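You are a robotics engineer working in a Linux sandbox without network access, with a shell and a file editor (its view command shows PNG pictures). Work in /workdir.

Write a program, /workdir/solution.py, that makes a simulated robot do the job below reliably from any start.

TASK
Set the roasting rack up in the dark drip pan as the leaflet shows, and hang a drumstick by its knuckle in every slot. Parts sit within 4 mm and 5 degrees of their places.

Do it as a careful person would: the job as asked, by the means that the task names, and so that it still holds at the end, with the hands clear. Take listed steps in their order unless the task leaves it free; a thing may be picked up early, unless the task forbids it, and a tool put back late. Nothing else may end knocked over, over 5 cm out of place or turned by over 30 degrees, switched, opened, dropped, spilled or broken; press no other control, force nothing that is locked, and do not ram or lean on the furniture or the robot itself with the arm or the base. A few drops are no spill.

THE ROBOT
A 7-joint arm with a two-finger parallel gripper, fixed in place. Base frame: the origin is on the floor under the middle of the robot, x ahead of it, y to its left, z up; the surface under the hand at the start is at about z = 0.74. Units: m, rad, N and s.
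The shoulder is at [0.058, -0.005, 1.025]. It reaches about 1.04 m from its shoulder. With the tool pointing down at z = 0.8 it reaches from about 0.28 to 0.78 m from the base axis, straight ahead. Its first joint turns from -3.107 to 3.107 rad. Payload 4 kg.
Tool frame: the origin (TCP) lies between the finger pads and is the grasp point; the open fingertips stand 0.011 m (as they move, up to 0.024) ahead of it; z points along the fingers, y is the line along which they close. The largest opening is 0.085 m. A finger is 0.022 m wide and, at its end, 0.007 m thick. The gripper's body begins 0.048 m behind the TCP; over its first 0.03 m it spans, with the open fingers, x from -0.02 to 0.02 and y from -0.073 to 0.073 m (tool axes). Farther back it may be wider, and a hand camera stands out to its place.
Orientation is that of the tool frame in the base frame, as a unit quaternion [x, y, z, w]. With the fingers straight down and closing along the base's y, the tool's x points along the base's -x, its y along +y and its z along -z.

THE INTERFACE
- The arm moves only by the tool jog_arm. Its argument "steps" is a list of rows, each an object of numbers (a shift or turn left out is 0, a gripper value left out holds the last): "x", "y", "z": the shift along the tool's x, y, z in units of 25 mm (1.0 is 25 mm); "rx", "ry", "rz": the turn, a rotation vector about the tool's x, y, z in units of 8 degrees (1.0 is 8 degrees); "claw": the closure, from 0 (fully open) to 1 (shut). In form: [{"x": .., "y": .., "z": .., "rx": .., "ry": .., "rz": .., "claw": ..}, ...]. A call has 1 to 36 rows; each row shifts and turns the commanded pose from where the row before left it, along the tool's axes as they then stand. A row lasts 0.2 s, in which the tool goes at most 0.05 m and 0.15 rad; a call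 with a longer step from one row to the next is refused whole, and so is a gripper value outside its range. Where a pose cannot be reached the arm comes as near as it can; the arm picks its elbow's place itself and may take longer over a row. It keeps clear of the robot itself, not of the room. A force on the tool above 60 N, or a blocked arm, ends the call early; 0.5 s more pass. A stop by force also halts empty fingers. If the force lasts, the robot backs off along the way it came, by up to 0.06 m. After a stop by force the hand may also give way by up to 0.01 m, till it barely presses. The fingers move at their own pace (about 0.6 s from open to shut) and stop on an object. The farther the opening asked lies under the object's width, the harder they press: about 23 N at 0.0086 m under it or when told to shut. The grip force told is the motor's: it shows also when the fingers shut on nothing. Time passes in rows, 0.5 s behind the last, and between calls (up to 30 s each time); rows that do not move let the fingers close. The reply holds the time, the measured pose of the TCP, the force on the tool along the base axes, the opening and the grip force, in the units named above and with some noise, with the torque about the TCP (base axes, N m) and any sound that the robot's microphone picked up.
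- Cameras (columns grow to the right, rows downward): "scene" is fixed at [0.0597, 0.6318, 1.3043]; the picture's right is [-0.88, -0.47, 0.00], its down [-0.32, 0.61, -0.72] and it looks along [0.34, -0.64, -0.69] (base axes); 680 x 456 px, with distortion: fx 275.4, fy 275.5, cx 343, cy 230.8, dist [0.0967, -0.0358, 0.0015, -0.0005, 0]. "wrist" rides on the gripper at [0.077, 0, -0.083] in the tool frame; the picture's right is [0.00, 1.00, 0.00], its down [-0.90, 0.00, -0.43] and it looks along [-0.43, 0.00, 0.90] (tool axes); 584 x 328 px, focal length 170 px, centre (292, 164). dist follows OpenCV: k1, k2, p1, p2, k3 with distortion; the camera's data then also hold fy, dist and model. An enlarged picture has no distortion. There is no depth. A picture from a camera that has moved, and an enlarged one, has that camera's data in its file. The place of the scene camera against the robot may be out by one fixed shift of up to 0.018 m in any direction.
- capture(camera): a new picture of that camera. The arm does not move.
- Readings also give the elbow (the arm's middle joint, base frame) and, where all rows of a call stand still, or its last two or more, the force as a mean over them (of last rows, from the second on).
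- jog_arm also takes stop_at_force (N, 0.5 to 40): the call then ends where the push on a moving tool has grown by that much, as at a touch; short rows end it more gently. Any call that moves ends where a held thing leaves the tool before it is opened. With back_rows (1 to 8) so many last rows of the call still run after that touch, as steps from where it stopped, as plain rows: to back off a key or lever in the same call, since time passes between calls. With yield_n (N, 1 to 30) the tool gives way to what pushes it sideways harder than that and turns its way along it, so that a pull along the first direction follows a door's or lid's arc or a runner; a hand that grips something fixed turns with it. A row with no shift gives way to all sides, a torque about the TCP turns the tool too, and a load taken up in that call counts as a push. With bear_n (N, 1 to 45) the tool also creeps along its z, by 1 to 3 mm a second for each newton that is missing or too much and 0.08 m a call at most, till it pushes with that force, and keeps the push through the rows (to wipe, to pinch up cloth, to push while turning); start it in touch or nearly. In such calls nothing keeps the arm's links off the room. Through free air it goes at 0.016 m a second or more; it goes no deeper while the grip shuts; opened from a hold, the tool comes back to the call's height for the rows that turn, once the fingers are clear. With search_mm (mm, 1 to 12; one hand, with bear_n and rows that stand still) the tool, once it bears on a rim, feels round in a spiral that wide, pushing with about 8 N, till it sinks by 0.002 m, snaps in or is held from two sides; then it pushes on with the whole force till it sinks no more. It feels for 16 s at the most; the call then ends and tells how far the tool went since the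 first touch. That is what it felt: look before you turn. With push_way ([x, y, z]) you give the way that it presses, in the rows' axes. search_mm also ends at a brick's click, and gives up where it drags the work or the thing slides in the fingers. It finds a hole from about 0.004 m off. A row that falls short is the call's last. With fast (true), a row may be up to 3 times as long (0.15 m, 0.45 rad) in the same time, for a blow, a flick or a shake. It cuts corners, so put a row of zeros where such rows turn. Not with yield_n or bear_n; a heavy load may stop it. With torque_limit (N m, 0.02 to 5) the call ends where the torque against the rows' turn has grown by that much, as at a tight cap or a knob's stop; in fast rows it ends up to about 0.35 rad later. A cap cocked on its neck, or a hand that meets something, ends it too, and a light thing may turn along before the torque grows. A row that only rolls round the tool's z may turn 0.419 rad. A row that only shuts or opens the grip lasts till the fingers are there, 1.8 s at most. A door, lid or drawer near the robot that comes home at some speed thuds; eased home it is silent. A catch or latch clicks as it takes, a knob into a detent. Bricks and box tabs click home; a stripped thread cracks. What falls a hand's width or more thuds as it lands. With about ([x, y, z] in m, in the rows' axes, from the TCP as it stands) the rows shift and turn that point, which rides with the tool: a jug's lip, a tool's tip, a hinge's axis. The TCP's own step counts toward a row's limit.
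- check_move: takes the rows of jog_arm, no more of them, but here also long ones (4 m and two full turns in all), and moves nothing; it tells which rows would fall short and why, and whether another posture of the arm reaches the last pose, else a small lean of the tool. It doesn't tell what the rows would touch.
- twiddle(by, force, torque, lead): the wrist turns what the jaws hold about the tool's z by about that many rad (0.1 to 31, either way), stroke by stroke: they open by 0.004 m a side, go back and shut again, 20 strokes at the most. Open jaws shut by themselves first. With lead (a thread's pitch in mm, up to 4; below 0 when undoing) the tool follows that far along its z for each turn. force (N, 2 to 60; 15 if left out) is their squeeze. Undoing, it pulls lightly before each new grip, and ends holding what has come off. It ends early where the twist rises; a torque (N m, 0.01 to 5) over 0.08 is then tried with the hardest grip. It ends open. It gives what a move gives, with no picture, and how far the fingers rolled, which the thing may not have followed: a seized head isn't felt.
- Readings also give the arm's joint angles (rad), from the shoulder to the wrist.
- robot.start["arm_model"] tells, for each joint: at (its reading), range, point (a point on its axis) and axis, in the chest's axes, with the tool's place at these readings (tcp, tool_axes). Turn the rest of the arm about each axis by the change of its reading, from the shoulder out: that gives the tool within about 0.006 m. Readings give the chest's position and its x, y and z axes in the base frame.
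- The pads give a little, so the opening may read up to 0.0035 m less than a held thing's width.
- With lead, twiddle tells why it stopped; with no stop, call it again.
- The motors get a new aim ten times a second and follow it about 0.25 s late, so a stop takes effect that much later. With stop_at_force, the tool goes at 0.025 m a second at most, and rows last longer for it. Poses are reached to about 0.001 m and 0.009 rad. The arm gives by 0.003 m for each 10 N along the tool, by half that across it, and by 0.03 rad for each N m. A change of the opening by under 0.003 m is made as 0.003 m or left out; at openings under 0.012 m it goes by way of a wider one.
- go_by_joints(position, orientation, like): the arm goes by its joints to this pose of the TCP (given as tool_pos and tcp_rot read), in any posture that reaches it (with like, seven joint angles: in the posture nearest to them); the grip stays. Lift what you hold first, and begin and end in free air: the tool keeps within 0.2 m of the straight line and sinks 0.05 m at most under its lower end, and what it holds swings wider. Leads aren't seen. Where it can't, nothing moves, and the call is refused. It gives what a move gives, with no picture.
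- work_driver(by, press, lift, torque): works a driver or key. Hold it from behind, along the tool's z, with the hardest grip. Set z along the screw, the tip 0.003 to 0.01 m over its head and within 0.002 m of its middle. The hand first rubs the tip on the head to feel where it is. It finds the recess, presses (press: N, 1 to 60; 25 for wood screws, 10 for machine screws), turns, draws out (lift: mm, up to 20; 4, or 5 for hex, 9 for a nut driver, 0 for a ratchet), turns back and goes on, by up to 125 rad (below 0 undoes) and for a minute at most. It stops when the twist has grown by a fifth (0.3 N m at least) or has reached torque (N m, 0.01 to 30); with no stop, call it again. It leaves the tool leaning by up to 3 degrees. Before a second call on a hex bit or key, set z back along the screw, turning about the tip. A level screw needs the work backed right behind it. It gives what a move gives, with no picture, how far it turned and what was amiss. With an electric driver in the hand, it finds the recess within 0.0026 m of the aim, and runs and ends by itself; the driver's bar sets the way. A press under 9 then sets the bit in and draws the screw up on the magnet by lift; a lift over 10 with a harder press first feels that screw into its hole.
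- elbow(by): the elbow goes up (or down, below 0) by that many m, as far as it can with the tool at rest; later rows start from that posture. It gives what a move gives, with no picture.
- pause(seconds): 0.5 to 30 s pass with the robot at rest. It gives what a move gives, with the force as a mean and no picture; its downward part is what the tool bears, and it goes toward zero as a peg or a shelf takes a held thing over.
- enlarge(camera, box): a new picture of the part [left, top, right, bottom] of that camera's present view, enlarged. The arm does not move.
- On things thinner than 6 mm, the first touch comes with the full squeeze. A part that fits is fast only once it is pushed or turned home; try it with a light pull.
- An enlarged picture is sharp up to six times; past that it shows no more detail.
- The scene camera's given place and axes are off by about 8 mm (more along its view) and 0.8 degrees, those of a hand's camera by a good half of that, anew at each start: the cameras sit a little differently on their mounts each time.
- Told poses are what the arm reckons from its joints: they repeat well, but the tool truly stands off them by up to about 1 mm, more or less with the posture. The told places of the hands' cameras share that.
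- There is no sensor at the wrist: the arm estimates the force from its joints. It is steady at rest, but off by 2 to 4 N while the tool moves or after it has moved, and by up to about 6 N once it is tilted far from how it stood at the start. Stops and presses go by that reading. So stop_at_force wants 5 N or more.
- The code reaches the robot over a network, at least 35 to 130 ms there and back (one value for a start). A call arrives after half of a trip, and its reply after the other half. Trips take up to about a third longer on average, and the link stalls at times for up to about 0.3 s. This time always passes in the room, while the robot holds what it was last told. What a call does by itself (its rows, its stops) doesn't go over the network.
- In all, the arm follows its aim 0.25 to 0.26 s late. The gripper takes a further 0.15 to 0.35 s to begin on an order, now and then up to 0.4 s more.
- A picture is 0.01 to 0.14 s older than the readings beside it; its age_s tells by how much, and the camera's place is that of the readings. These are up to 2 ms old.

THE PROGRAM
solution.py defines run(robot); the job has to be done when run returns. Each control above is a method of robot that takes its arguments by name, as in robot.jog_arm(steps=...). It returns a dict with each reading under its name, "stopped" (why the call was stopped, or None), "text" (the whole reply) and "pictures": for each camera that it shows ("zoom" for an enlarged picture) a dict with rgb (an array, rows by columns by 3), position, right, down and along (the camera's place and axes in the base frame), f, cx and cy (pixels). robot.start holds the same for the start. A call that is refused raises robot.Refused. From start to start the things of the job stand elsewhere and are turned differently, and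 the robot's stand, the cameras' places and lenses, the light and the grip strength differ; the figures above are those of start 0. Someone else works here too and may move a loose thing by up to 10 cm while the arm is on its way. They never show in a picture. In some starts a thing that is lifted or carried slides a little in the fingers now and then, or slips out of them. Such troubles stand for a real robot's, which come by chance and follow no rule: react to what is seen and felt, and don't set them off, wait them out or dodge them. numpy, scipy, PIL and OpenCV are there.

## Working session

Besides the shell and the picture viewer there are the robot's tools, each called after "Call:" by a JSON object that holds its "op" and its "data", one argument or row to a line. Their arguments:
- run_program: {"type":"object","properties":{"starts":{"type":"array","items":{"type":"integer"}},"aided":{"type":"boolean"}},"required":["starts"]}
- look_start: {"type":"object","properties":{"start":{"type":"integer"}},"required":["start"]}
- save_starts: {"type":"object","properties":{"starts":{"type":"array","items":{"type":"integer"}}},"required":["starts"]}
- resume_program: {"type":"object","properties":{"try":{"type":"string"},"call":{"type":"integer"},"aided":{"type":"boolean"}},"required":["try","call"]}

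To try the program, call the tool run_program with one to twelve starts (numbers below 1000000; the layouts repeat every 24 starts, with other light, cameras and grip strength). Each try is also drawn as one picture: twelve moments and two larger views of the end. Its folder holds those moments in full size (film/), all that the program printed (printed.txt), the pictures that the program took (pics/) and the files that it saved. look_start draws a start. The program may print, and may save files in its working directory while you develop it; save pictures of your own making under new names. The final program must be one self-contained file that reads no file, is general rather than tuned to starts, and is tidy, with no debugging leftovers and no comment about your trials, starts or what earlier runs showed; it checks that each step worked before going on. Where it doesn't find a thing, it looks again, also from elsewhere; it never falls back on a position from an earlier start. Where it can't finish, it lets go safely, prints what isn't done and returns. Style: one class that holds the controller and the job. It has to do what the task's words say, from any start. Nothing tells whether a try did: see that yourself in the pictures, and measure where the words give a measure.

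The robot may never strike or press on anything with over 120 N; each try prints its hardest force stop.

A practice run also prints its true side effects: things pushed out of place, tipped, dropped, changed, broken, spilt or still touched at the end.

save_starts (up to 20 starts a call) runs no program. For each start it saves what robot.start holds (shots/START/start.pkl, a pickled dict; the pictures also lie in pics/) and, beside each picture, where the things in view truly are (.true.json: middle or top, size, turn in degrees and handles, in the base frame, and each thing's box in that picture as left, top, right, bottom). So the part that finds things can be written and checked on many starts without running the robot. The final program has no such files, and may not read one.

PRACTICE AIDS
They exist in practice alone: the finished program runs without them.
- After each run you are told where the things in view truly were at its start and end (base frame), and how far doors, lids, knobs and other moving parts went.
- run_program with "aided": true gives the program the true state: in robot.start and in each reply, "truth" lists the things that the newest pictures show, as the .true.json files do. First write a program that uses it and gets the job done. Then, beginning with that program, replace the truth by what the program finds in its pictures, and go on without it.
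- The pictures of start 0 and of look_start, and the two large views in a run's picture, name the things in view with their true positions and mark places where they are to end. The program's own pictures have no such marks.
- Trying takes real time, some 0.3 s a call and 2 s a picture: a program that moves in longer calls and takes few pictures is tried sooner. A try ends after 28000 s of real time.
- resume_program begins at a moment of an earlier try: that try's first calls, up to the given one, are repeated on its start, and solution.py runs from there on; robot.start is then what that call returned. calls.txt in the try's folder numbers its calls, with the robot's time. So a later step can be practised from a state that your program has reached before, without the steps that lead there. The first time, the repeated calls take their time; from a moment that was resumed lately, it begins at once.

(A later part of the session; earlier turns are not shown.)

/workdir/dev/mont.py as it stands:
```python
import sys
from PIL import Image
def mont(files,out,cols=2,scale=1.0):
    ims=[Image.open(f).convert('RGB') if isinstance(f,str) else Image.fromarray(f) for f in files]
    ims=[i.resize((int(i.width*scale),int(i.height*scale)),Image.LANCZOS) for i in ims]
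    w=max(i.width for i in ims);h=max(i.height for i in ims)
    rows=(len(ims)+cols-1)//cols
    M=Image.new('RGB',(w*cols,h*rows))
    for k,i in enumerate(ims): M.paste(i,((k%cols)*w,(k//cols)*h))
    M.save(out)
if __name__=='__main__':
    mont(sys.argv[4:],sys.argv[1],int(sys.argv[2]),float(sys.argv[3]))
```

```bash
cd /workdir; cat dev/vis.py dev/arm.py
```

```text
# ---------------------------------------------------------------- seeing
MM_DEGREES = np.repeat([0.001, np.pi / 180], 3)
REACHES = (0.008, 0.005, 0.003, 0.002, 0.0015)
WIDE_REACHES = (0.014, 0.01, 0.006, 0.003, 0.002)


def project(view, points):
    """Pixels and depths of points."""
    q = carry(inv(view.pose), points)
    depth = np.maximum(q[..., 2], 0.005)
    x, y = q[..., 0] / depth, q[..., 1] / depth
    if view.dist is not None:
        k1, k2, p1, p2 = view.dist[:4]
        r = np.minimum(x * x + y * y, 2.5)
        gain = 1 + k1 * r + k2 * r * r
        x, y = x * gain + 2 * p1 * x * y + p2 * (r + 2 * x * x), y * gain + 2 * p2 * x * y + p1 * (r + 2 * y * y)
    return np.stack([x, y], -1) * view.f + view.centre, depth


def sample(image, pixels):
    return cv2.remap(image, pixels.astype(np.float32), None, cv2.INTER_LINEAR)


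def make_view(picture, mount=np.eye(4), cover=()):
    """A picture with its camera's pose and the mask of what the convex point sets of cover leave free."""
    told = shift(*picture["position"])
    told[:3, :3] = Rotation.from_matrix(np.column_stack([picture[k] for k in ("right", "down", "along")])).as_matrix()
    image = cv2.GaussianBlur(np.float32(picture["rgb"]), (0, 0), 0.8)
    view = SimpleNamespace(told=told, pose=told @ mount, image=image, f=picture["f"], dist=picture.get("dist"),
                           centre=np.array([picture["cx"], picture["cy"]]) - 0.5, free=np.zeros(image.shape[:2], np.float32))
    view.free[2:-2, 2:-2] = 1
    hide(view, cover)
    return view


def hide(view, cover):
    for points in cover:
        hull = cv2.convexHull(np.int32(project(view, points)[0]))
        cv2.fillConvexPoly(view.free, hull, 0)
        cv2.polylines(view.free, [hull], True, 0, 3 + int(view.f / 60))


def edges(view, thing, T, reach):
    """For each visible point of a shape's outline at T: the best edge within reach (m) across the outline."""
    points, along = thing.outline(carry(inv(T), view.pose[:3, 3]))
    if not len(points):
        return None
    pixels, depth = project(view, carry(T, points))
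    seen = (sample(view.free, pixels[None])[0] > 0.99) & (depth > 0.02)
    points, pixels, depth = points[seen], pixels[seen], depth[seen]
    if not len(points):
        return None
    along = unit(project(view, carry(T, points + 1e-4 * along[seen]))[0] - pixels)
    out = along[:, ::-1] * (-1, 1)
    reach = np.maximum(reach * view.f / depth, 1.5)[:, None]
    steps = np.arange(-int(reach.max()) - 3, int(reach.max()) + 4)
    lines = pixels[:, None] + steps[:, None] * out[:, None]
    colours = sum(sample(view.image, lines + k * along[:, None]) for k in (-2, -1, 0, 1, 2)) / 5
    change = colours[:, :-2] - colours[:, 2:]
    strength = np.linalg.norm(change, axis=2) if thing.tint is None else np.maximum(change @ unit(thing.tint), 0)
    before, middle, after = strength[:, :-2], strength[:, 1:-1], strength[:, 2:]
    steps = steps[2:-2]
    peaks = (middle >= before) & (middle > after) & (np.abs(steps) <= reach) & (sample(view.free, lines[:, 2:-2]) > 0.99)
    worth = peaks * middle * np.exp(-(steps / reach) ** 2)
    best = np.arange(len(points)), worth.argmax(1)
    offset = steps[best[1]] + (after - before)[best] / np.maximum(2 * (2 * middle - before - after)[best], 1e-6) * peaks[best]
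    weight = np.clip(peaks[best] * middle[best] / (0.06 * (colours[:, 2:-2][best].mean(1) + 40)) - 0.4, 0, 1)
    return SimpleNamespace(view=view, points=points, out=out, goal=(pixels * out).sum(1) + offset, offset=offset,
                           weight=weight, per_metre=view.f / depth)


def fit(views, thing, T, spread, reaches=REACHES):
    """Moves T till the shape's outline lies on the pictures' edges. Gives the pose and the share of the outline that does.

    spread tells how far T may be out: three shifts (mm) and three turns (degrees) in its own axes.
    """
    spread = spread * MM_DEGREES
    by = np.zeros(6)
    for reach in reaches:
        found = [e for e in (edges(view, thing, T @ twist(by * spread), reach) for view in views) if e]
        if sum(len(e.points) for e in found) < 8:
            return T, 0.0
        weight = np.concatenate([e.weight for e in found])
        scale = np.concatenate([np.maximum(reach * e.per_metre / 4, 0.6) for e in found])

        def misses(by):
            at = T @ twist(by * spread)
            return np.concatenate([(project(e.view, carry(at, e.points))[0] * e.out).sum(1) - e.goal for e in found]) / scale

        miss = misses(by)
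        slope = np.column_stack([(misses(by + 0.01 * d) - miss) / 0.01 for d in np.eye(6)])
        step = np.zeros(6)
        for _ in range(4):
            weighed = slope.T * weight / (1 + (miss + slope @ step) ** 2) * min(1, 25 / len(miss))
            step = -np.linalg.solve(weighed @ slope + np.eye(6), weighed @ miss + by)
        by += step
    return T @ twist(by * spread), (weight * (np.abs(misses(by)) < 1.6)).mean()


def search(view, thing, T, region, half, yaws, count=4, cell=0.003):
    """Likely poses of a shape that lies like T, only elsewhere within half (x, y) of region and turned by one of yaws."""
    points, along = thing.outline(carry(inv(T), T[:3, 3] + UP))
    points, along = carry(T, points) - T[:3, 3], along @ T[:3, :3].T
    radius = int(np.abs(points[:, :2]).max() * 1.15 / cell) + 3
    x, y = (cell * np.arange(-int(h / cell) - radius, int(h / cell) + radius + 1) for h in half)
    grid = carry(region, np.dstack([*np.meshgrid(x, y), np.zeros((len(y), len(x)))]))
    grid[..., 2] = T[2, 3] + points[:, 2].mean()
    pixels, depth = project(view, grid)
    blur = max(0.4 * cell * view.f / np.median(depth), 0.3)
    top = np.log(sample(cv2.GaussianBlur(view.image, (0, 0), blur), pixels) + 40)
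    change = (cv2.Sobel(top, -1, 1, 0) + 1j * cv2.Sobel(top, -1, 0, 1)) / 4
    field = (change ** 2).sum(2)
    field = field / (np.abs(field) + 0.015) * (cv2.erode(sample(view.free, pixels), np.ones((3, 3))) > 0.99)
    field = cv2.GaussianBlur(np.float32(np.dstack([field.real, field.imag])), (0, 0), 0.7)
    scores = []
    for yaw in yaws:
        R = (inv(region) @ turn(UP, yaw))[:2, :3]
        spots, way = np.rint(points @ R.T / cell).astype(int) + radius, unit(along @ R.T) @ (1, 1j)
        stencil = np.zeros((2 * radius + 1,) * 2 + (2,), np.float32)
        np.add.at(stencil, (spots[:, 1], spots[:, 0]), -np.c_[(way ** 2).real, (way ** 2).imag] / len(spots))
        scores.append(cv2.matchTemplate(field, stencil, cv2.TM_CCORR))
    best, which = np.max(scores, 0), np.argmax(scores, 0)
    poses = []
    for _ in range(count):
        row, column = np.unravel_index(best.argmax(), best.shape)
        place = np.r_[grid[row + radius, column + radius, :2], T[2, 3]]
        poses.append(shift(*place) @ turn(UP, yaws[which[row, column]]) @ moved(T, -T[:3, 3]))
        cv2.circle(best, (int(column), int(row)), int(0.025 / cell), -1, -1)
    return poses


def best_fit(views, thing, guesses, spread, reaches=REACHES):
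    """The fit, of those from several guesses, that puts the most of the outline on edges."""
    def worth(found):
        visible = [edges(view, thing, found[0], reaches[-1]) for view in views]
        return found[1] * sum(len(e.points) for e in visible if e) ** 0.5

    return max((fit(views, thing, T, spread, reaches) for T in guesses), key=worth)


def colour_at(view, points):
    """The middling colour at the points that the view shows, or black."""
    pixels = project(view, points)[0][None]
    seen = sample(view.free, pixels) > 0.99
    return np.median(sample(view.image, pixels)[seen], axis=0) if seen.any() else np.zeros(3)


def is_flesh(view, points):
    red, green, blue = colour_at(view, points)
    return red > 90 and red >= green and red > 1.04 * blue


def shows(view, points):
    pixels, depth = project(view, points)
    return ((sample(view.free, pixels[None])[0] > 0.99) & (depth > 0.02)).mean()


def find_socket(view, T):
    """The pixel of the middle of a socket's bright ring near T, or None."""
    x, y = np.meshgrid(*2 * [np.arange(-32, 33) * 0.0005])
    pixels = project(view, carry(T, np.dstack([x, y, 0 * x])))[0]
    radius = np.hypot(x, y)[12:-12, 12:-12]
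    ring = np.float32((radius > 0.0045) & (radius < 0.008))
    match = cv2.matchTemplate(np.log(sample(view.image, pixels).mean(2) + 40), ring, cv2.TM_CCOEFF_NORMED)
    _, score, _, (column, row) = cv2.minMaxLoc(match)
    free = sample(view.free, pixels)[12:-12, 12:-12].min() > 0.99
    return pixels[row + 20, column + 20] if free and score > 0.4 else None


def fit_pan(views, guess, loose=0.0):
    """The pan's pose by its sockets, the change of the camera's mount (if that is loose), and how many sockets agree."""
    marks = []
    for view in views:
        rim, score = fit([view], RIM, guess, (8, 8, 0, 0, 0, 2), WIDE_REACHES)
        pixels = [find_socket(view, rim @ shift(*socket)) if score > 0.4 else None for socket in SOCKETS]
        marks += [(view, socket, pixel) for socket, pixel in zip(SOCKETS, pixels) if pixel is not None]
    if len(marks) < 2:
        return guess, np.eye(4), 0
    spread = np.r_[np.array((5, 5, 5, 0.6, 0.6, 0.6)) * loose, 50, 50, loose, 0, 0, 10] * np.tile(MM_DEGREES, 2)

    def poses(by):
        return guess @ twist((by * spread)[6:]), twist((by * spread)[:6])

    def misses(by):
        """In units of half a millimetre."""
        pan, mount = poses(by)
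        out = []
        for view, socket, pixel in marks:
            at, depth = project(view, carry(view.pose @ inv(view.pose @ mount) @ pan, socket))
            out += list((at - pixel) * depth / view.f / 0.0005)
        return np.r_[out, by]

    found = least_squares(misses, np.zeros(12), loss="soft_l1")
    return *poses(found.x), (np.linalg.norm(found.fun[:-12].reshape(-1, 2), axis=1) < 5).sum()


# ---------------------------------------------------------------- the arm and the room it has
SWIVELS = np.radians(np.arange(-90, 91, 7.5))


def make_arm(start):
    model = start["arm_model"]
    points = np.array(model["point"]) + start["chest position"]
    lengths = np.linalg.norm([points[3] - points[1], points[5] - points[3], np.subtract(model["tcp"], model["point"][5])], axis=1)
    return SimpleNamespace(shoulder=np.r_[points[0, :2], points[1, 2]], lengths=lengths, limits=np.array(model["range"]))


def tool_at(arm, q):
    T = shift(*arm.shoulder)
    for spin, bend, length in zip(np.degrees([q[0], -q[2], -q[4]]), np.degrees(q[1::2]), arm.lengths):
        T = T @ turn(UP, spin) @ turn(Y, bend) @ shift(0, 0, length)
    return T @ turn(UP, 180 - np.degrees(q[6]))


def postures(arm, T):
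    """Joint angles that reach T, one set for each swivel of the elbow, and their margins (rad) to the limits."""
    upper, fore, hand = arm.lengths
    wrist = T[:3, 3] - hand * T[:3, 2] - arm.shoulder
    spare = upper + fore - np.linalg.norm(wrist)
    n, d = unit(wrist), upper + fore - max(spare, 1e-4)
    a = (upper ** 2 - fore ** 2 + d * d) / (2 * d)
    top = unit(UP - n * n[2])
    aside = np.outer(np.cos(SWIVELS), top) + np.outer(np.sin(SWIVELS), np.cross(n, top))
    elbow = a * n + np.sqrt(max(upper ** 2 - a * a, 0)) * aside
    first = unit(elbow)
    ahead = np.sign(first[:, :2] @ n[:2] + 1e-9)
    q1, q2 = np.arctan2(ahead * first[:, 1], ahead * first[:, 0]), ahead * np.arccos(first[:, 2])
    R = Rotation.from_euler("ZY", np.c_[q1, q2])
    second = R.inv().apply(unit(n * d - elbow))
    q3, q4 = -np.arctan2(second[:, 1], second[:, 0]), np.arccos(np.clip(second[:, 2], -1, 1))
    M = (R * Rotation.from_euler("ZY", np.c_[-q3, q4])).inv().as_matrix() @ T[:3, :3] * (-1, -1, 1)
    q5, q6, q7 = -np.arctan2(M[:, 1, 2], M[:, 0, 2]), np.arccos(np.clip(M[:, 2, 2], -1, 1)), -np.arctan2(M[:, 2, 1], -M[:, 2, 0])
    q = np.c_[q1, q2, q3, q4, q5, q6, q7]
    margin = np.minimum(q - arm.limits[:, 0], arm.limits[:, 1] - q).min(1)
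    return q, np.minimum(np.minimum(margin, q6), 12 * (spare - 0.004))


def posture(arm, poses):
    """The joint angles at the first pose whose swivel suits all the poses best, and its least margin."""
    sets, margins = zip(*(postures(arm, T) for T in poses))
    margin = np.min(margins, 0)
    for a, b in zip(sets, sets[1:]):
        margin = np.where(np.abs(a - b).max(1) > np.pi, -1, margin)
    best = np.argmax(np.minimum(margin, 0.35) - 0.12 * SWIVELS ** 2)
    return sets[0][best], margin[best]


def hand_parts(width):
    """Convex pieces of the hand in tool axes, fingers first: each an outline in y and z, and its span in x."""
    h, tip = width / 2, finger_tip(width)
    knee = (0.067 + 0.16 * h, -0.078 - 0.55 * max(h - 0.017, 0))
    finger = [([(h, tip), (h + 0.007, tip), (h + 0.007, tip - 0.04), (h, tip - 0.04)], 0.011),
              ([(h, tip - 0.006), (h + 0.0135, tip - 0.006), (h + 0.0135, tip - 0.04), (h, tip - 0.04)], 0.009),
              ([(h, tip - 0.04), (h + 0.0135, tip - 0.04), (h + 0.031, tip - 0.048), (h + 0.002, tip - 0.052)], 0.015),
              ([(h + 0.02, tip - 0.048), (h + 0.031, tip - 0.048), knee, (0.04, -0.09)], 0.015),
              ([(h + 0.002, tip - 0.044), (h + 0.014, tip - 0.044), (0.019, -0.085), (0.007, -0.085)], 0.0195)]
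    body = [(-20, 20, 43, -100, -70), (-20, 20, 20, -70, -50), (-39, 39, 18, -250, -100), (-18, 18, 39, -250, -100),
            (-30, 30, 30, -250, -100), (-47, 47, 47, -360, -250), (-57, -30, 15, -125, -87), (65, 102, 15, -121, -87),
            (39, 85, 47, -178, -140)]
    return ([(np.array(outline) * (side, 1), (-x, x)) for outline, x in finger for side in (1, -1)]
            + [(np.array([(y, z1), (-y, z1), (-y, z0), (y, z0)]), (x0, x1)) for x0, x1, y, z0, z1 in np.array(body) / 1000])


def finger_tip(width):
    """How far the fingertips stand ahead of the TCP at an opening."""
    return np.sqrt(0.05715 ** 2 - (width / 2 - 0.0049) ** 2) - 0.033


def hand_points(width):
    points = []
    for outline, (x0, x1) in hand_parts(width):
        step = 0.005 if outline[:, 1].max() > -0.06 else 0.014
        ring = np.vstack([np.linspace(a, b, int(np.linalg.norm(b - a) / step) + 2)[:-1]
                          for a, b in zip(outline, np.roll(outline, -1, 0))])
        points += [np.c_[np.full(len(ring), x), ring] for x in np.linspace(x0, x1, int((x1 - x0) / step) + 2)]
    return np.vstack(points)


def clearance(room, points):
    """The least distance, up to 0.04 m, from points to a room of boxes (pose, low, high) and drumsticks (pose)."""
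    least = 0.04
    for T, low, high in room.boxes:
        q = np.abs(carry(inv(T), points) - np.add(low, high) / 2) - np.subtract(high, low) / 2
        q = q[(q[:, 0] < least) & (q[:, 1] < least) & (q[:, 2] < least)]
        least = (np.linalg.norm(np.maximum(q, 0), axis=1) + np.minimum(q.max(1), 0)).min(initial=least)
    for T in room.sticks:
        x, y, z = carry(inv(T), points).T
        out = np.hypot(x, y) - np.interp(BONE - z, DRUM[:, 0], DRUM[:, 1])
        end = np.maximum(z - BONE, BONE - z - DRUM[-1, 0])
        least = np.where(end > 0, np.hypot(np.maximum(out, 0), end), out).min(initial=least)
    return least


def swept(points, poses):
    return np.vstack([carry(T, points) for T in poses])
```

```bash
cd /workdir; cat dev/log.py dev/mk.py dev/see.py dev/end.py dev/ed.py; wc runs/018_start7/log.txt; ls runs/018_start7
```

```text
# ======================= DEV ONLY
import pickle,sys,time,traceback,builtins
LOG=open('log.txt','w'); np.set_printoptions(precision=1,suppress=True,linewidth=200)
def log(*a): builtins.print(*a,file=LOG,flush=True)
def print(*a): builtins.print(*a); log('PRINT',*a)
def truepose(t):
    c=np.array(t['centre'],float); T=shift(*c)@turn(UP,t['yaw']); n=t['name']
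    if 'drumstick' in n and 'leaf' not in n: return T@turn(X,t['tilt'])@shift(0,0,0.0615-BONE)
    return T@shift(0,0,-.015 if 'pan' in n else -.0665 if 'leg' in n else -.0095 if 'plate' in n else .015 if 'stand' in n else 0)
def er(A,B):
    return min((untwist(inv(A)@B@turn(UP,a))/MM_DEGREES for a in(0,180)),key=lambda e:np.abs(e[3:]).sum())
_fit,_best,_fitpan=fit,best_fit,fit_pan; DEPTH=[0]; J=[None]
NAMES={id(v):k for k,v in list(globals().items()) if isinstance(v,SimpleNamespace)}
TRUE={'RIM':'dark drip pan','STAND':'frame stand','FRAME':'steel leg frame','FRAME_END':'steel leg frame','PLATE':'slotted steel plate','STICK':'chicken drumstick','KNUCKLE':'chicken drumstick'}
def report(views,thing,T,s,extra=''):
    n=NAMES[id(thing)]; v=views[-1]; ts=[truepose(t)@(KNUCKLE_AT if n=='KNUCKLE' else np.eye(4)) for t in getattr(v,'truth',None) or [] if t['name']==TRUE[n]]
    if hasattr(v,'k'): J[0].fits.append((v.k,n,T,s))
    who=sys._getframe(2).f_code.co_name
    if who=='spot_sticks' or who=='fit_pan': return
    log('    fit',getattr(v,'k','-'),n,who,'%.2f'%s,er(min(ts,key=lambda A:gap(A,T)[0]),T) if ts else T[:3,3]*1000,extra)
def fit(views,thing,T,*a):
    r=_fit(views,thing,T,*a)
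    if not DEPTH[0]: report(views,thing,*r)
    return r
def best_fit(views,thing,*a):
    DEPTH[0]+=1; r=_best(views,thing,*a); DEPTH[0]-=1; report(views,thing,*r); return r
def fit_pan(views,guess,loose=0.):
    r=_fitpan(views,guess,loose); report(views,RIM,r[0],r[2],untwist(r[1])/MM_DEGREES if loose else ''); return r
class Dev(RackBuilder):
    def read(s,reply):
        s.truth=reply.get('truth') or getattr(s,'truth',None); s.clock=reply['clock']; s.force=reply.get('gripper_force')
        s.calls=getattr(s,'calls',0)+1
        if reply.get('stopped') or reply.get('sound'): log('    STOP',s.clock,reply.get('stopped'),reply.get('sound',''))
        return super().read(reply)
    def look(s,*a,**k):
        v=super().look(*a,**k); v.truth=s.robot.last.get('truth'); v.k=len(s.pics); p=dict(s.robot.last['pictures'].get('zoom') or s.robot.last['pictures']['wrist'])
        p['jpg']=cv2.imencode('.png',p.pop('rgb'))[1]; p.update(T=s.tool,w=s.width,truth=v.truth,mount=s.mount,who=sys._getframe(1).f_code.co_name,call=s.robot.n); s.pics.append(p)
        if v.truth:
            for t in v.truth:
                same=[o for o in s.seen if o['name']==t['name']]
                if same and t['centre'][2]<.8 and not s.held and min(np.linalg.norm(np.subtract(o['centre'],t['centre'])) for o in same)>.012 and ('drumstick' not in t['name'] or len(same)>=8): log('    MOVED',t['name'],t['centre'],t['yaw'],t['tilt'])
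            s.seen+=[t for t in v.truth if t not in s.seen]
        return v
    def spot_sticks(s,v):
        super().spot_sticks(v); ts=[truepose(t) for t in v.truth or [] if t['name']=='chicken drumstick' and t['centre'][2]<.81]
        log('    sticks',v.k,len(s.lying),'true',len(ts),[int(1000*min(gap(T,A)[0] for A in s.lying)) for T in ts] if s.lying else '')
    def inspect(s):
        super().inspect(); log('    knuckles',{(a,int(b*1000)):round(1000*abs(float(K[0,3])),1) for (a,b),K in s.hung.items()})
    def take(s,*a):
        super().take(*a); log('    took w %.1f F %s'%(s.width*1000,s.force))
    def measure_stick(s,v):
        super().measure_stick(v); log('    inhand',untwist(STICK_GRASP@inv(s.held.grasp))/MM_DEGREES)
    def plan_hang(s,side,y):
        d=super().plan_hang(side,y); S=inv(s.plate)@d@inv(s.held.grasp); log('    plan tilt %.0f roll %.0f m %.2f'%(np.degrees(np.arccos(S[2,2])),np.degrees(np.arcsin(S[1,1])),posture(s.arm,[d])[1])); return d
    def check_plate(s):
        o=super().check_plate(); log('    plate off',o/MM_DEGREES); return o
def wrap(n):
    f=getattr(Dev,n)
    def g(s,*a,**k):
        log(n,[x for x in a if isinstance(x,(int,float))],'t=%.0f call=%d'%(s.clock,s.robot.n)); 
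        if n in('set_frame','set_plate','hang','dress','centre_plate'): s.states[s.robot.n]=pickle.dumps({k:getattr(s,k) for k in STATE})
        return f(s,*a,**k)
    setattr(Dev,n,g)
STATE='arm lens camera mount board pan stand plate spare_frames frames lying hung'.split()
for n in 'survey set_frame pick_frame seat_frame set_plate pick_plate seat_plate hang dress nudge centre_plate put_down recover'.split(): wrap(n)
class Proxy:
    def __init__(s,r): s.r=r; s.n=0; s.start=r.start; s.Refused=r.Refused
    def __getattr__(s,n):
        def f(**k):
            s.n+=1
            try: s.last=getattr(s.r,n)(**k)
            except s.Refused as e: log('    REFUSED',n,str(e)[:200]); raise
            return s.last
        return f
def run(robot):
    t=time.time(); s=Dev.__new__(Dev); J[0]=s; s.pics=[]; s.fits=[]; s.seen=[]; s.states={}
    try:
        s.__init__(Proxy(robot)); s.build()
    except Exception: print(traceback.format_exc())
    finally:
        log('END t=%.0f calls=%d pics=%d real=%.0f cpu=%.0f'%(s.clock,s.robot.n,len(s.pics),time.time()-t,time.process_time()))
        pickle.dump(dict(pics=s.pics,fits=s.fits,states=s.states),open('ex.pkl','wb'))
import sys
parts=['geo','shapes','vis','arm','job']+sys.argv[1:]
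s=''.join(open('/workdir/dev/%s.py'%f).read().rstrip('\n').lstrip('\n')+'\n\n\n' for f in parts).rstrip('\n')+'\n'
open('/workdir/solution.py','w').write(s); compile(s,'solution.py','exec'); print(len(s.splitlines()),'lines')
# see.py RUN cols scale k1 k2 ... : pictures of a dev run with their fits drawn
import pickle,sys,glob
for f in ('geo','shapes','vis','arm'): exec(open('/workdir/dev/%s.py'%f).read())
sys.path.insert(0,'/workdir/dev')
from mont import mont
np.set_printoptions(precision=2,suppress=True,linewidth=170)
def load(r): return pickle.load(open(sorted(glob.glob('/workdir/runs/%s*/ex.pkl'%r))[-1],'rb'))
def V(p,mount=None,hand=True):
    p=dict(p,rgb=cv2.imdecode(p['jpg'],1))
    v=make_view(p,p['mount'] if mount is None else mount,[carry(p['T'],[(x,*q) for x in sp for q in o]) for o,sp in hand_parts(p['w'])[:12]] if hand else []); v.rgb=p['rgb']; v.truth=p['truth']; return v
def draw(v,items,scale=1):
    im=cv2.resize(v.rgb,None,fx=scale,fy=scale,interpolation=cv2.INTER_CUBIC)
    for k,(sh,T) in enumerate(items):
        p,_=sh.outline(carry(inv(T),v.pose[:3,3]))
        if len(p):
          for q in (project(v,carry(T,p))[0]+.5)*scale-.5:
            if np.abs(q).max()<5000: cv2.circle(im,tuple(np.int32(q*8).tolist()),7,((255,0,0),(0,0,255),(255,0,255))[k%3],-1,cv2.LINE_AA,3)
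    return im
def truepose(t):
    c=np.array(t['centre'],float); T=shift(*c)@turn(UP,t['yaw']); n=t['name']
    if 'drumstick' in n and 'leaf' not in n: return T@turn(X,t['tilt'])@shift(0,0,0.0615-BONE)
    return T@shift(0,0,-.015 if 'pan' in n else -.0665 if 'leg' in n else -.0095 if 'plate' in n else .015 if 'stand' in n else 0)
def truth(v,name): return [truepose(t) for t in v.truth if t['name']==name]
def er(A,B): return min((untwist(inv(A)@B@turn(UP,a))/MM_DEGREES for a in(0,180)),key=lambda e:np.abs(e[3:]).sum())
if __name__=='__main__':
    ims=[]; D=None
    for k in sys.argv[4:]:
        if D is None or ':' in k: D=load(k.split(':')[0] if ':' in k else sys.argv[1])
        k=int(k.split(':')[-1]); im=draw(V(D['pics'][k]),[(globals()[n],T) for j,n,T,s in D['fits'] if j==k and s>.3],float(sys.argv[3]))
        cv2.putText(im,str(k),(4,16),0,.55,(255,255,0),2); ims.append(im)
    mont(ims,'/workdir/m1.png',int(sys.argv[2]),1)
# end.py RUN... : final state in pan axes from the last pictures' truth
import sys; runs=sys.argv[1:]; __name__='x'; exec(open('/workdir/dev/see.py').read())
for r in runs:
  for d in sorted(glob.glob('/workdir/runs/%s*/'%r)):
    D=pickle.load(open(d+'ex.pkl','rb')); last={}
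    if not D['pics'][-1]['truth']: continue
    for p in D['pics']:
        for n in {t['name'] for t in p['truth']}: last[n]=[t for t in p['truth'] if t['name']==n]
    P=truepose(last['dark drip pan'][0]); c=lambda t:np.rint(1000*carry(inv(P),t['centre'])).astype(int)
    print(d.split('/')[-2],'plate',c(last['slotted steel plate'][0]),'frames',*[c(t) for t in last['steel leg frame']],'sticks',' '.join('%d/%d'%tuple(c(t)[:2])+('' if abs(c(t)[2]-82)<3 and t['tilt']<4 else '!z%d t%d'%(c(t)[2],t['tilt'])) for t in sorted(last['chicken drumstick'],key=lambda t:(c(t)[0]>0,-c(t)[1]))))
def sub(f,a,b,n=1):
    p='/workdir/dev/%s.py'%f; s=open(p).read()
    assert s.count(a)>=1,('missing',a[:60]); assert n!=1 or s.count(a)==1,('many',a[:60])
    open(p,'w').write(s.replace(a,b))
def method(f,name,new):
    """replace a def (any indent) by new text ('' deletes)"""
    import re
    p='/workdir/dev/%s.py'%f; s=open(p).read()
    m=re.search(r'^( *)def %s\('%name,s,re.M); ind=m.group(1)
    e=re.search(r'\n+(?=^ {0,%d}\S)'%len(ind),s[m.end():],re.M); end=m.end()+e.start() if e else len(s)
    if new: s=s[:m.start()]+new.strip('\n')+s[end:]
    else: s=s[:m.start()]+s[end:].lstrip('\n')
    open(p,'w').write(s)
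  371  3221 18005 runs/018_start7/log.txt
calls.txt
ex.pkl
film
film.png
log.txt
pics
printed.txt
solution.py
```

```bash
cd /workdir; sed -n 85,371p runs/018_start7/log.txt | cut -c1-150 | grep -v "plan tilt" | head -290
```

```text
    inhand [ 0.6 -0.7 -0.5 -2.3 -0.8  0.2]
    fit 36 STICK measure_stick 0.90 [-0.1 -2.9  1.2 -1.1  0.6  0.1] 
    inhand [-0.2 -2.7  0.1 -4.4 -0.1 -0.3]
    fit 36 PLATE follow_plate 0.61 [-3.   0.2  0.5  0.   0.   0.4] 
    fit 37 STICK measure_stick 0.85 [ 0.8 -1.4  0.9  0.6 -0.5  0.7] 
    inhand [ 0.2 -0.3 -0.1 -2.9 -0.6  0.2]
    fit 38 KNUCKLE find_knuckle 0.72 [ 2.2 -3.8 -0.3 -2.   0.3 16.3] 
hang [-1, -0.084] t=254 call=151
    sticks 39 5 true 5 [1, 9, 9, 9, 9]
    took w 43.2 F 17.8
    fit 40 STICK measure_stick 0.76 [-0.1 -3.   0.8 -1.3  1.3  0. ] 
    inhand [-0.7 -3.9  1.2 -4.8  0.3 -0.1]
    fit 41 STICK measure_stick 0.85 [ 0.1 -3.8  1.2 -1.1 -0.6 -0.1] 
    inhand [-0.3 -3.4  1.3 -4.8 -0.1  0.1]
    fit 41 PLATE follow_plate 0.61 [-1.4  0.4  0.5  0.   0.   0.5] 
    fit 42 STICK measure_stick 0.84 [-0.7 -3.5  1.5 -0.8  0.3  0.2] 
    inhand [-0.7 -3.2  1.5 -4.6  0.4 -0.1]
    fit 43 KNUCKLE find_knuckle 0.67 [ 1.5 -5.3 -0.4 -1.   0.2 22.8] 
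dress [-1] t=285 call=174
    fit 44 PLATE follow_plate 0.76 [-1.3  0.2  0.5  0.   0.   0.3] 
    fit 44 KNUCKLE find_knuckle 0.76 [ 0.1 -1.8  0.5  0.   0.   0.5] 
    fit 44 KNUCKLE find_knuckle 0.84 [ 0.7 -1.5  0.5  0.   0.   2.3] 
    fit 44 KNUCKLE find_knuckle 0.95 [ 0.3 -2.   0.5  0.   0.  -0.6] 
    fit 44 KNUCKLE find_knuckle 0.97 [-0.  -0.7  0.5  0.   0.  -4.6] 
    fit 44 KNUCKLE find_knuckle 0.41 [-14.7 -81.8   0.5   0.    0.   29.2] 
    fit 44 KNUCKLE find_knuckle 0.32 [ -1.5 -83.1   0.5   0.    0.   -3.2] 
    fit 44 KNUCKLE find_knuckle 0.24 [  1.4 -87.7   0.5   0.    0.    9. ] 
    fit 44 KNUCKLE find_knuckle 0.44 [ -2.5 -82.6   0.5   0.    0.  -64.1] 
    knuckles {(-1, 84): 36.6, (-1, 28): 38.2, (-1, -28): 38.5, (-1, -84): 42.0}
nudge [0.037, np.float64(0.022992649670400076)] t=300 call=177
    STOP 308.9 stopped in row 1: the held thing left the tool; the commanded pose is now the measured one 
nudge [0.037, np.float64(0.02299305992413247)] t=311 call=185
nudge [0.037, np.float64(0.02297170906297307)] t=320 call=193
    fit 45 PLATE follow_plate 0.86 [-1.3  0.2  0.5  0.   0.   0.3] 
    fit 45 KNUCKLE find_knuckle 0.69 [-0.2 -1.8  0.5  0.   0.   1.4] 
    fit 45 KNUCKLE find_knuckle 0.82 [ 0.  -2.2  0.5  0.   0.   2.8] 
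    fit 45 KNUCKLE find_knuckle 0.89 [ 0.5 -1.7  0.5  0.   0.  -1.6] 
    fit 45 KNUCKLE find_knuckle 0.86 [ 0.  -1.6  0.5  0.   0.  -3.8] 
    fit 45 KNUCKLE find_knuckle 0.38 [-16.2 -82.8   0.5   0.    0.   14.3] 
    fit 45 KNUCKLE find_knuckle 0.29 [  0.9 -91.5   0.5   0.    0.   33.8] 
    fit 45 KNUCKLE find_knuckle 0.30 [ -0.7 -70.2   0.5   0.    0.   49.5] 
    fit 45 KNUCKLE find_knuckle 0.45 [ -3.2 -77.6   0.5   0.    0.  -62.8] 
    knuckles {(-1, 84): 36.5, (-1, 28): 36.9, (-1, -28): 36.1, (-1, -84): 36.2}
hang [1, 0.084] t=331 call=203
    sticks 46 4 true 4 [9, 2, 2, 1]
    took w 42.3 F 17.4
    fit 47 STICK measure_stick 0.65 [-0.4 -0.  -2.8  1.   0.2 -0. ] 
    inhand [-0.5 -0.4 -0.9 -7.   0.4 10.6]
    fit 48 STICK measure_stick 0.84 [-3.1 -1.5 -0.3 -2.2  5.6 -2. ] 
    inhand [-0.3 -1.3 -0.3 -8.4  0.7 11. ]
    fit 48 PLATE follow_plate 0.60 [-0.6  0.3  0.5  0.   0.   0.2] 
    fit 49 STICK measure_stick 0.62 [-3.3 -1.2 -0.6 -1.3  5.2 -2.1] 
    inhand [-0.9 -1.5  0.3 -7.9  1.2 11.1]
    fit 50 KNUCKLE find_knuckle 0.67 [-0.6 -0.1  0.5  0.   0.  -4. ] 
hang [1, 0.028] t=359 call=223
    sticks 51 3 true 3 [2, 2, 2]
    took w 43.2 F 17.5
    fit 52 STICK measure_stick 0.77 [-0.4 -0.4 -2.4  0.6 -0.2  0.9] 
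    inhand [-0.5 -0.6 -0.1 -6.5  0.   0.5]
    fit 53 STICK measure_stick 0.87 [-2.4 -1.3 -0.2 -1.6  5.6 -0.7] 
    inhand [-0.5 -0.9  1.  -8.3  0.   0.6]
    fit 53 PLATE follow_plate 0.61 [-2.2 -0.2  0.5  0.   0.   0.1] 
    fit 54 STICK measure_stick 0.78 [-2.5  1.1 -0.4 -0.5  5.4 -0.7] 
    inhand [-0.4  0.6  1.  -6.7 -0.1  0.8]
    fit 55 KNUCKLE find_knuckle 0.64 [-0.6 -1.1  0.5  0.   0.  -1.5] 
hang [1, -0.028] t=393 call=246
    sticks 56 2 true 2 [1, 1]
    took w 43.2 F 17.7
    fit 57 STICK measure_stick 0.73 [ 1.  -0.7 -2.4  1.9 -0.3  0.4] 
    inhand [-0.6 -1.4 -1.  -6.1 -0.3  0.4]
    fit 58 STICK measure_stick 0.89 [-1.8 -0.8 -0.  -1.5  5.  -2.1] 
    inhand [ 0.1 -2.  -0.1 -8.2 -0.2  0.6]
    fit 58 PLATE follow_plate 0.61 [-2.3  0.1  0.5  0.   0.   0.1] 
    fit 59 STICK measure_stick 0.80 [-1.9  0.3 -0.1 -0.3  5.2 -1.7] 
    inhand [-0.2 -0.8  0.5 -6.7 -0.1  0.7]
    fit 60 KNUCKLE find_knuckle 0.66 [ 0.9 -1.1 -0.4 -1.   0.1 15. ] 
hang [1, -0.084] t=423 call=269
    sticks 61 1 true 1 [1]
    took w 43.2 F 17.6
    fit 62 STICK measure_stick 0.70 [ 0.4 -2.5 -3.   4.4 -0.9 -0.5] 
    inhand [-0.5 -2.9 -1.9 -2.5 -1.  -0.2]
    fit 63 STICK measure_stick 0.86 [-1.6 -1.2 -0.7 -1.5  4.3 -2.1] 
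    inhand [-0.4 -1.2  0.4 -7.8 -0.4 -0.1]
    fit 63 PLATE follow_plate 0.54 [-2.  -0.   0.5  0.   0.   0.1] 
    fit 64 STICK measure_stick 0.87 [-0.9  0.6 -0.7  0.3  3.5 -1.5] 
    inhand [-0.1  0.2  0.4 -6.2 -0.7  0.3]
    fit 65 KNUCKLE find_knuckle 0.64 [  0.3   0.4   0.5   0.    0.  -14.8] 
dress [1] t=453 call=292
    fit 66 PLATE follow_plate 0.70 [-1.2  0.2  0.5  0.   0.   0.3] 
    fit 66 KNUCKLE find_knuckle 0.76 [ 0.1 -1.8  0.5  0.   0.   1.1] 
    fit 66 KNUCKLE find_knuckle 0.87 [ 0.2 -2.1  0.5  0.   0.   3. ] 
    fit 66 KNUCKLE find_knuckle 0.95 [ 0.5 -1.6  0.5  0.   0.  -1.7] 
    fit 66 KNUCKLE find_knuckle 0.89 [ 0.1 -1.4  0.5  0.   0.  -3.5] 
    fit 66 KNUCKLE find_knuckle 0.80 [-0.2  1.7  0.5  0.   0.  -3.1] 
    fit 66 KNUCKLE find_knuckle 0.68 [-1.   2.   0.5  0.   0.  -0.7] 
    fit 66 KNUCKLE find_knuckle 1.00 [-1.   1.3  0.5  0.   0.  -2.8] 
    fit 66 KNUCKLE find_knuckle 0.97 [-0.2  1.4  0.5  0.   0.   2.9] 
    knuckles {(-1, 84): 36.5, (-1, 28): 36.9, (-1, -28): 36.0, (-1, -84): 36.2, (1, 84): 39.2, (1, 28): 38.9, (1, -28): 38.9, (1, -84): 51.4}
nudge [0.037, np.float64(0.022995971574493745)] t=456 call=295
    STOP 464.4 stopped in row 1: the held thing left the tool; the commanded pose is now the measured one 
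nudge [0.037, np.float64(0.022407450328452587)] t=467 call=303
nudge [0.037, np.float64(0.022198803941095375)] t=476 call=311
nudge [0.037, np.float64(0.022867930832419753)] t=484 call=319
    fit 67 PLATE follow_plate 0.73 [-1.4 -0.1  0.5  0.   0.   0.3] 
    fit 67 KNUCKLE find_knuckle 0.72 [ 0.2 -2.   0.5  0.   0.   2.4] 
    fit 67 KNUCKLE find_knuckle 0.89 [ 0.3 -2.3  0.5  0.   0.   2.6] 
    fit 67 KNUCKLE find_knuckle 0.95 [ 0.7 -1.8  0.5  0.   0.  -1.4] 
    fit 67 KNUCKLE find_knuckle 0.89 [ 0.2 -1.6  0.5  0.   0.  -4.2] 
    fit 67 KNUCKLE find_knuckle 0.74 [-0.3  1.6  0.5  0.   0.  -2.4] 
    fit 67 KNUCKLE find_knuckle 0.63 [-0.3  2.1  0.5  0.   0.  -0.6] 
    fit 67 KNUCKLE find_knuckle 0.95 [-0.5  1.5  0.5  0.   0.  -0.7] 
    fit 67 KNUCKLE find_knuckle 0.95 [-0.5  1.8  0.5  0.   0.   1.4] 
    knuckles {(-1, 84): 36.5, (-1, 28): 37.0, (-1, -28): 36.0, (-1, -84): 36.3, (1, 84): 38.7, (1, 28): 35.7, (1, -28): 35.8, (1, -84): 36.1}
nudge [0.037, np.float64(0.02299910084564803)] t=496 call=329
    fit 68 PLATE follow_plate 0.77 [-1.5  0.2  0.5  0.   0.   0.4] 
    fit 68 KNUCKLE find_knuckle 0.64 [-0.5 -2.1  0.5  0.   0.   0.3] 
    fit 68 KNUCKLE find_knuckle 0.89 [ 0.  -2.4  0.5  0.   0.   3.3] 
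    fit 68 KNUCKLE find_knuckle 0.89 [ 0.4 -2.   0.5  0.   0.  -0.2] 
    fit 68 KNUCKLE find_knuckle 0.86 [-0.  -1.7  0.5  0.   0.  -4.4] 
    fit 68 KNUCKLE find_knuckle 0.49 [  0.7  -0.8   0.5   0.    0.  -53.6] 
    fit 68 KNUCKLE find_knuckle 0.66 [-0.1  2.3  0.5  0.   0.   1.1] 
    fit 68 KNUCKLE find_knuckle 0.87 [-0.4  1.7  0.5  0.   0.  -0.1] 
    fit 68 KNUCKLE find_knuckle 0.95 [-0.3  2.   0.5  0.   0.   1.4] 
    knuckles {(-1, 84): 36.3, (-1, 28): 36.9, (-1, -28): 36.0, (-1, -84): 36.3, (1, 28): 35.7, (1, -28): 35.8, (1, -84): 36.0}
hang [1, 0.084] t=507 call=339
    sticks 69 0 true 0 
    sticks 70 2 true 0 []
    sticks 71 3 true 0 []
    sticks 72 2 true 0 []
    sticks 73 5 true 0 []
    sticks 74 3 true 0 []
    sticks 75 2 true 0 []
    sticks 76 2 true 0 []
    sticks 77 1 true 0 []
    sticks 78 0 true 0 
    sticks 79 0 true 0 
    sticks 80 0 true 0 
PRINT Trouble with a drumstick: no drumstick is in reach
recover [] t=583 call=364
hang [1, 0.084] t=583 call=364
    sticks 81 1 true 0 []
    sticks 82 2 true 0 []
    sticks 83 3 true 0 []
    sticks 84 1 true 0 []
    sticks 85 3 true 0 []
    sticks 86 3 true 0 []
    sticks 87 2 true 0 []
    sticks 88 1 true 0 []
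    sticks 89 1 true 0 []
    sticks 90 0 true 0 
    sticks 91 0 true 0 
    sticks 92 0 true 0 
PRINT Trouble with a drumstick: no drumstick is in reach
recover [] t=656 call=389
hang [1, 0.084] t=656 call=389
    sticks 93 1 true 0 []
    sticks 94 2 true 0 []
    sticks 95 2 true 0 []
    sticks 96 0 true 0 
    sticks 97 3 true 0 []
    sticks 98 2 true 0 []
    sticks 99 2 true 0 []
    sticks 100 3 true 0 []
    sticks 101 3 true 0 []
    sticks 102 2 true 0 []
    sticks 103 3 true 0 []
    sticks 104 4 true 0 []
    sticks 105 3 true 0 []
    sticks 106 1 true 0 []
    sticks 107 4 true 0 []
    sticks 108 3 true 0 []
    sticks 109 2 true 0 []
    sticks 110 0 true 0 
    sticks 111 0 true 0 
    sticks 112 0 true 0 
    sticks 113 0 true 0 
    sticks 114 1 true 0 []
    sticks 115 0 true 0 
    sticks 116 1 true 0 []
    sticks 117 2 true 0 []
    sticks 118 3 true 0 []
    sticks 119 1 true 0 []
    sticks 120 4 true 0 []
    sticks 121 3 true 0 []
    sticks 122 3 true 0 []
    sticks 123 1 true 0 []
    sticks 124 1 true 0 []
PRINT Trouble with a drumstick: the drumsticks don't stay in place
recover [] t=850 call=454
hang [1, 0.084] t=850 call=454
    sticks 125 1 true 0 []
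    sticks 126 3 true 0 []
    sticks 127 2 true 0 []
    sticks 128 0 true 0 
    sticks 129 4 true 0 []
    sticks 130 2 true 0 []
    sticks 131 2 true 0 []
    sticks 132 3 true 0 []
    sticks 133 3 true 0 []
    sticks 134 2 true 0 []
    sticks 135 2 true 0 []
    sticks 136 3 true 0 []
    sticks 137 2 true 0 []
    sticks 138 1 true 0 []
    sticks 139 2 true 0 []
    sticks 140 2 true 0 []
    sticks 141 2 true 0 []
    sticks 142 2 true 0 []
    sticks 143 2 true 0 []
    sticks 144 4 true 0 []
    sticks 145 4 true 0 []
    sticks 146 3 true 0 []
    sticks 147 0 true 0 
    sticks 148 2 true 0 []
    sticks 149 1 true 0 []
    sticks 150 2 true 0 []
    sticks 151 2 true 0 []
    sticks 152 2 true 0 []
PRINT Trouble with a drumstick: the drumsticks don't stay in place
recover [] t=1026 call=511
hang [1, 0.084] t=1026 call=511
    sticks 153 2 true 0 []
    sticks 154 3 true 0 []
    sticks 155 2 true 0 []
    sticks 156 0 true 0 
    sticks 157 2 true 0 []
    sticks 158 1 true 0 []
    sticks 159 2 true 0 []
    sticks 160 2 true 0 []
    sticks 161 1 true 0 []
    sticks 162 1 true 0 []
    sticks 163 2 true 0 []
    sticks 164 2 true 0 []
    sticks 165 0 true 0 
    sticks 166 1 true 0 []
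    sticks 167 1 true 0 []
    sticks 168 2 true 0 []
    sticks 169 0 true 0 
    sticks 170 0 true 0 
    sticks 171 0 true 0 
    sticks 172 0 true 0 
    sticks 173 1 true 0 []
PRINT Trouble with a drumstick: no drumstick is in reach
recover [] t=1152 call=554
PRINT Not done: a drumstick.
hang [1, 0.028] t=1152 call=554
hang [1, -0.028] t=1152 call=554
hang [1, -0.084] t=1152 call=554
dress [1] t=1152 call=554
    fit 174 PLATE follow_plate 0.64 [-1.3 -0.1  0.5  0.   0.   0.3] 
    fit 174 KNUCKLE find_knuckle 0.68 [ 0.2 -1.9  0.5  0.   0.   1.1] 
    fit 174 KNUCKLE find_knuckle 0.92 [ 0.4 -2.2  0.5  0.   0.   1.6] 
    fit 174 KNUCKLE find_knuckle 0.95 [ 0.7 -1.7  0.5  0.   0.  -1.9] 
    fit 174 KNUCKLE find_knuckle 0.89 [ 0.1 -1.5  0.5  0.   0.  -3.7] 
    fit 174 KNUCKLE find_knuckle 0.63 [ 0.3  1.7  0.5  0.   0.  -1.8] 
    fit 174 KNUCKLE find_knuckle 0.66 [-0.3  2.3  0.5  0.   0.   1.6] 
    fit 174 KNUCKLE find_knuckle 0.84 [-0.5  1.5  0.5  0.   0.  -0.3] 
    fit 174 KNUCKLE find_knuckle 0.95 [-0.4  1.9  0.5  0.   0.   1.6] 
    knuckles {(-1, 84): 36.6, (-1, 28): 37.0, (-1, -28): 36.1, (-1, -84): 36.3, (1, 84): 35.4, (1, 28): 35.9, (1, -28): 35.9, (1, -84): 36.1}
centre_plate [] t=1158 call=556
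    fit 176 PLATE check_plate 0.62 [-1.7 -0.1  0.7 -0.   0.3  0.3] 
    fit 176 RIM check_plate 0.00 [ 2.4 -0.1  0.   0.   0.   0.3] 
    plate off [ 0.7 -1.2  0.2  0.  -0.3  0. ]
    fit 177 PLATE follow_plate 0.73 [-1.3 -0.   0.5  0.   0.   0.3] 
    fit 177 KNUCKLE find_knuckle 0.69 [ 0.  -1.9  0.5  0.   0.   1.5] 
    fit 177 KNUCKLE find_knuckle 0.89 [ 0.3 -2.2  0.5  0.   0.   2.7] 
    fit 177 KNUCKLE find_knuckle 0.95 [ 0.6 -1.6  0.5  0.   0.  -1.2] 
    fit 177 KNUCKLE find_knuckle 0.92 [ 0.1 -1.5  0.5  0.   0.  -3.8] 
    fit 177 KNUCKLE find_knuckle 0.61 [ 0.3  1.6  0.5  0.   0.  -2.1] 
    fit 177 KNUCKLE find_knuckle 0.66 [-0.3  2.2  0.5  0.   0.   2.4] 
    fit 177 KNUCKLE find_knuckle 0.82 [-0.4  1.5  0.5  0.   0.   0.9] 
    fit 177 KNUCKLE find_knuckle 0.92 [-0.4  1.7  0.5  0.   0.   0. ] 
    knuckles {(-1, 84): 36.4, (-1, 28): 36.9, (-1, -28): 36.0, (-1, -84): 36.3, (1, 84): 35.4, (1, 28): 36.0, (1, -28): 36.0, (1, -84): 36.1}
PRINT Done: the rack stands and eight drumsticks hang in it.
END t=1187 calls=565 pics=178 real=1042 cpu=119
```

```bash
cd /workdir; python dev/see.py 018 2 1.4 66 68 50 55 71 73
```

```text
(no output)
```

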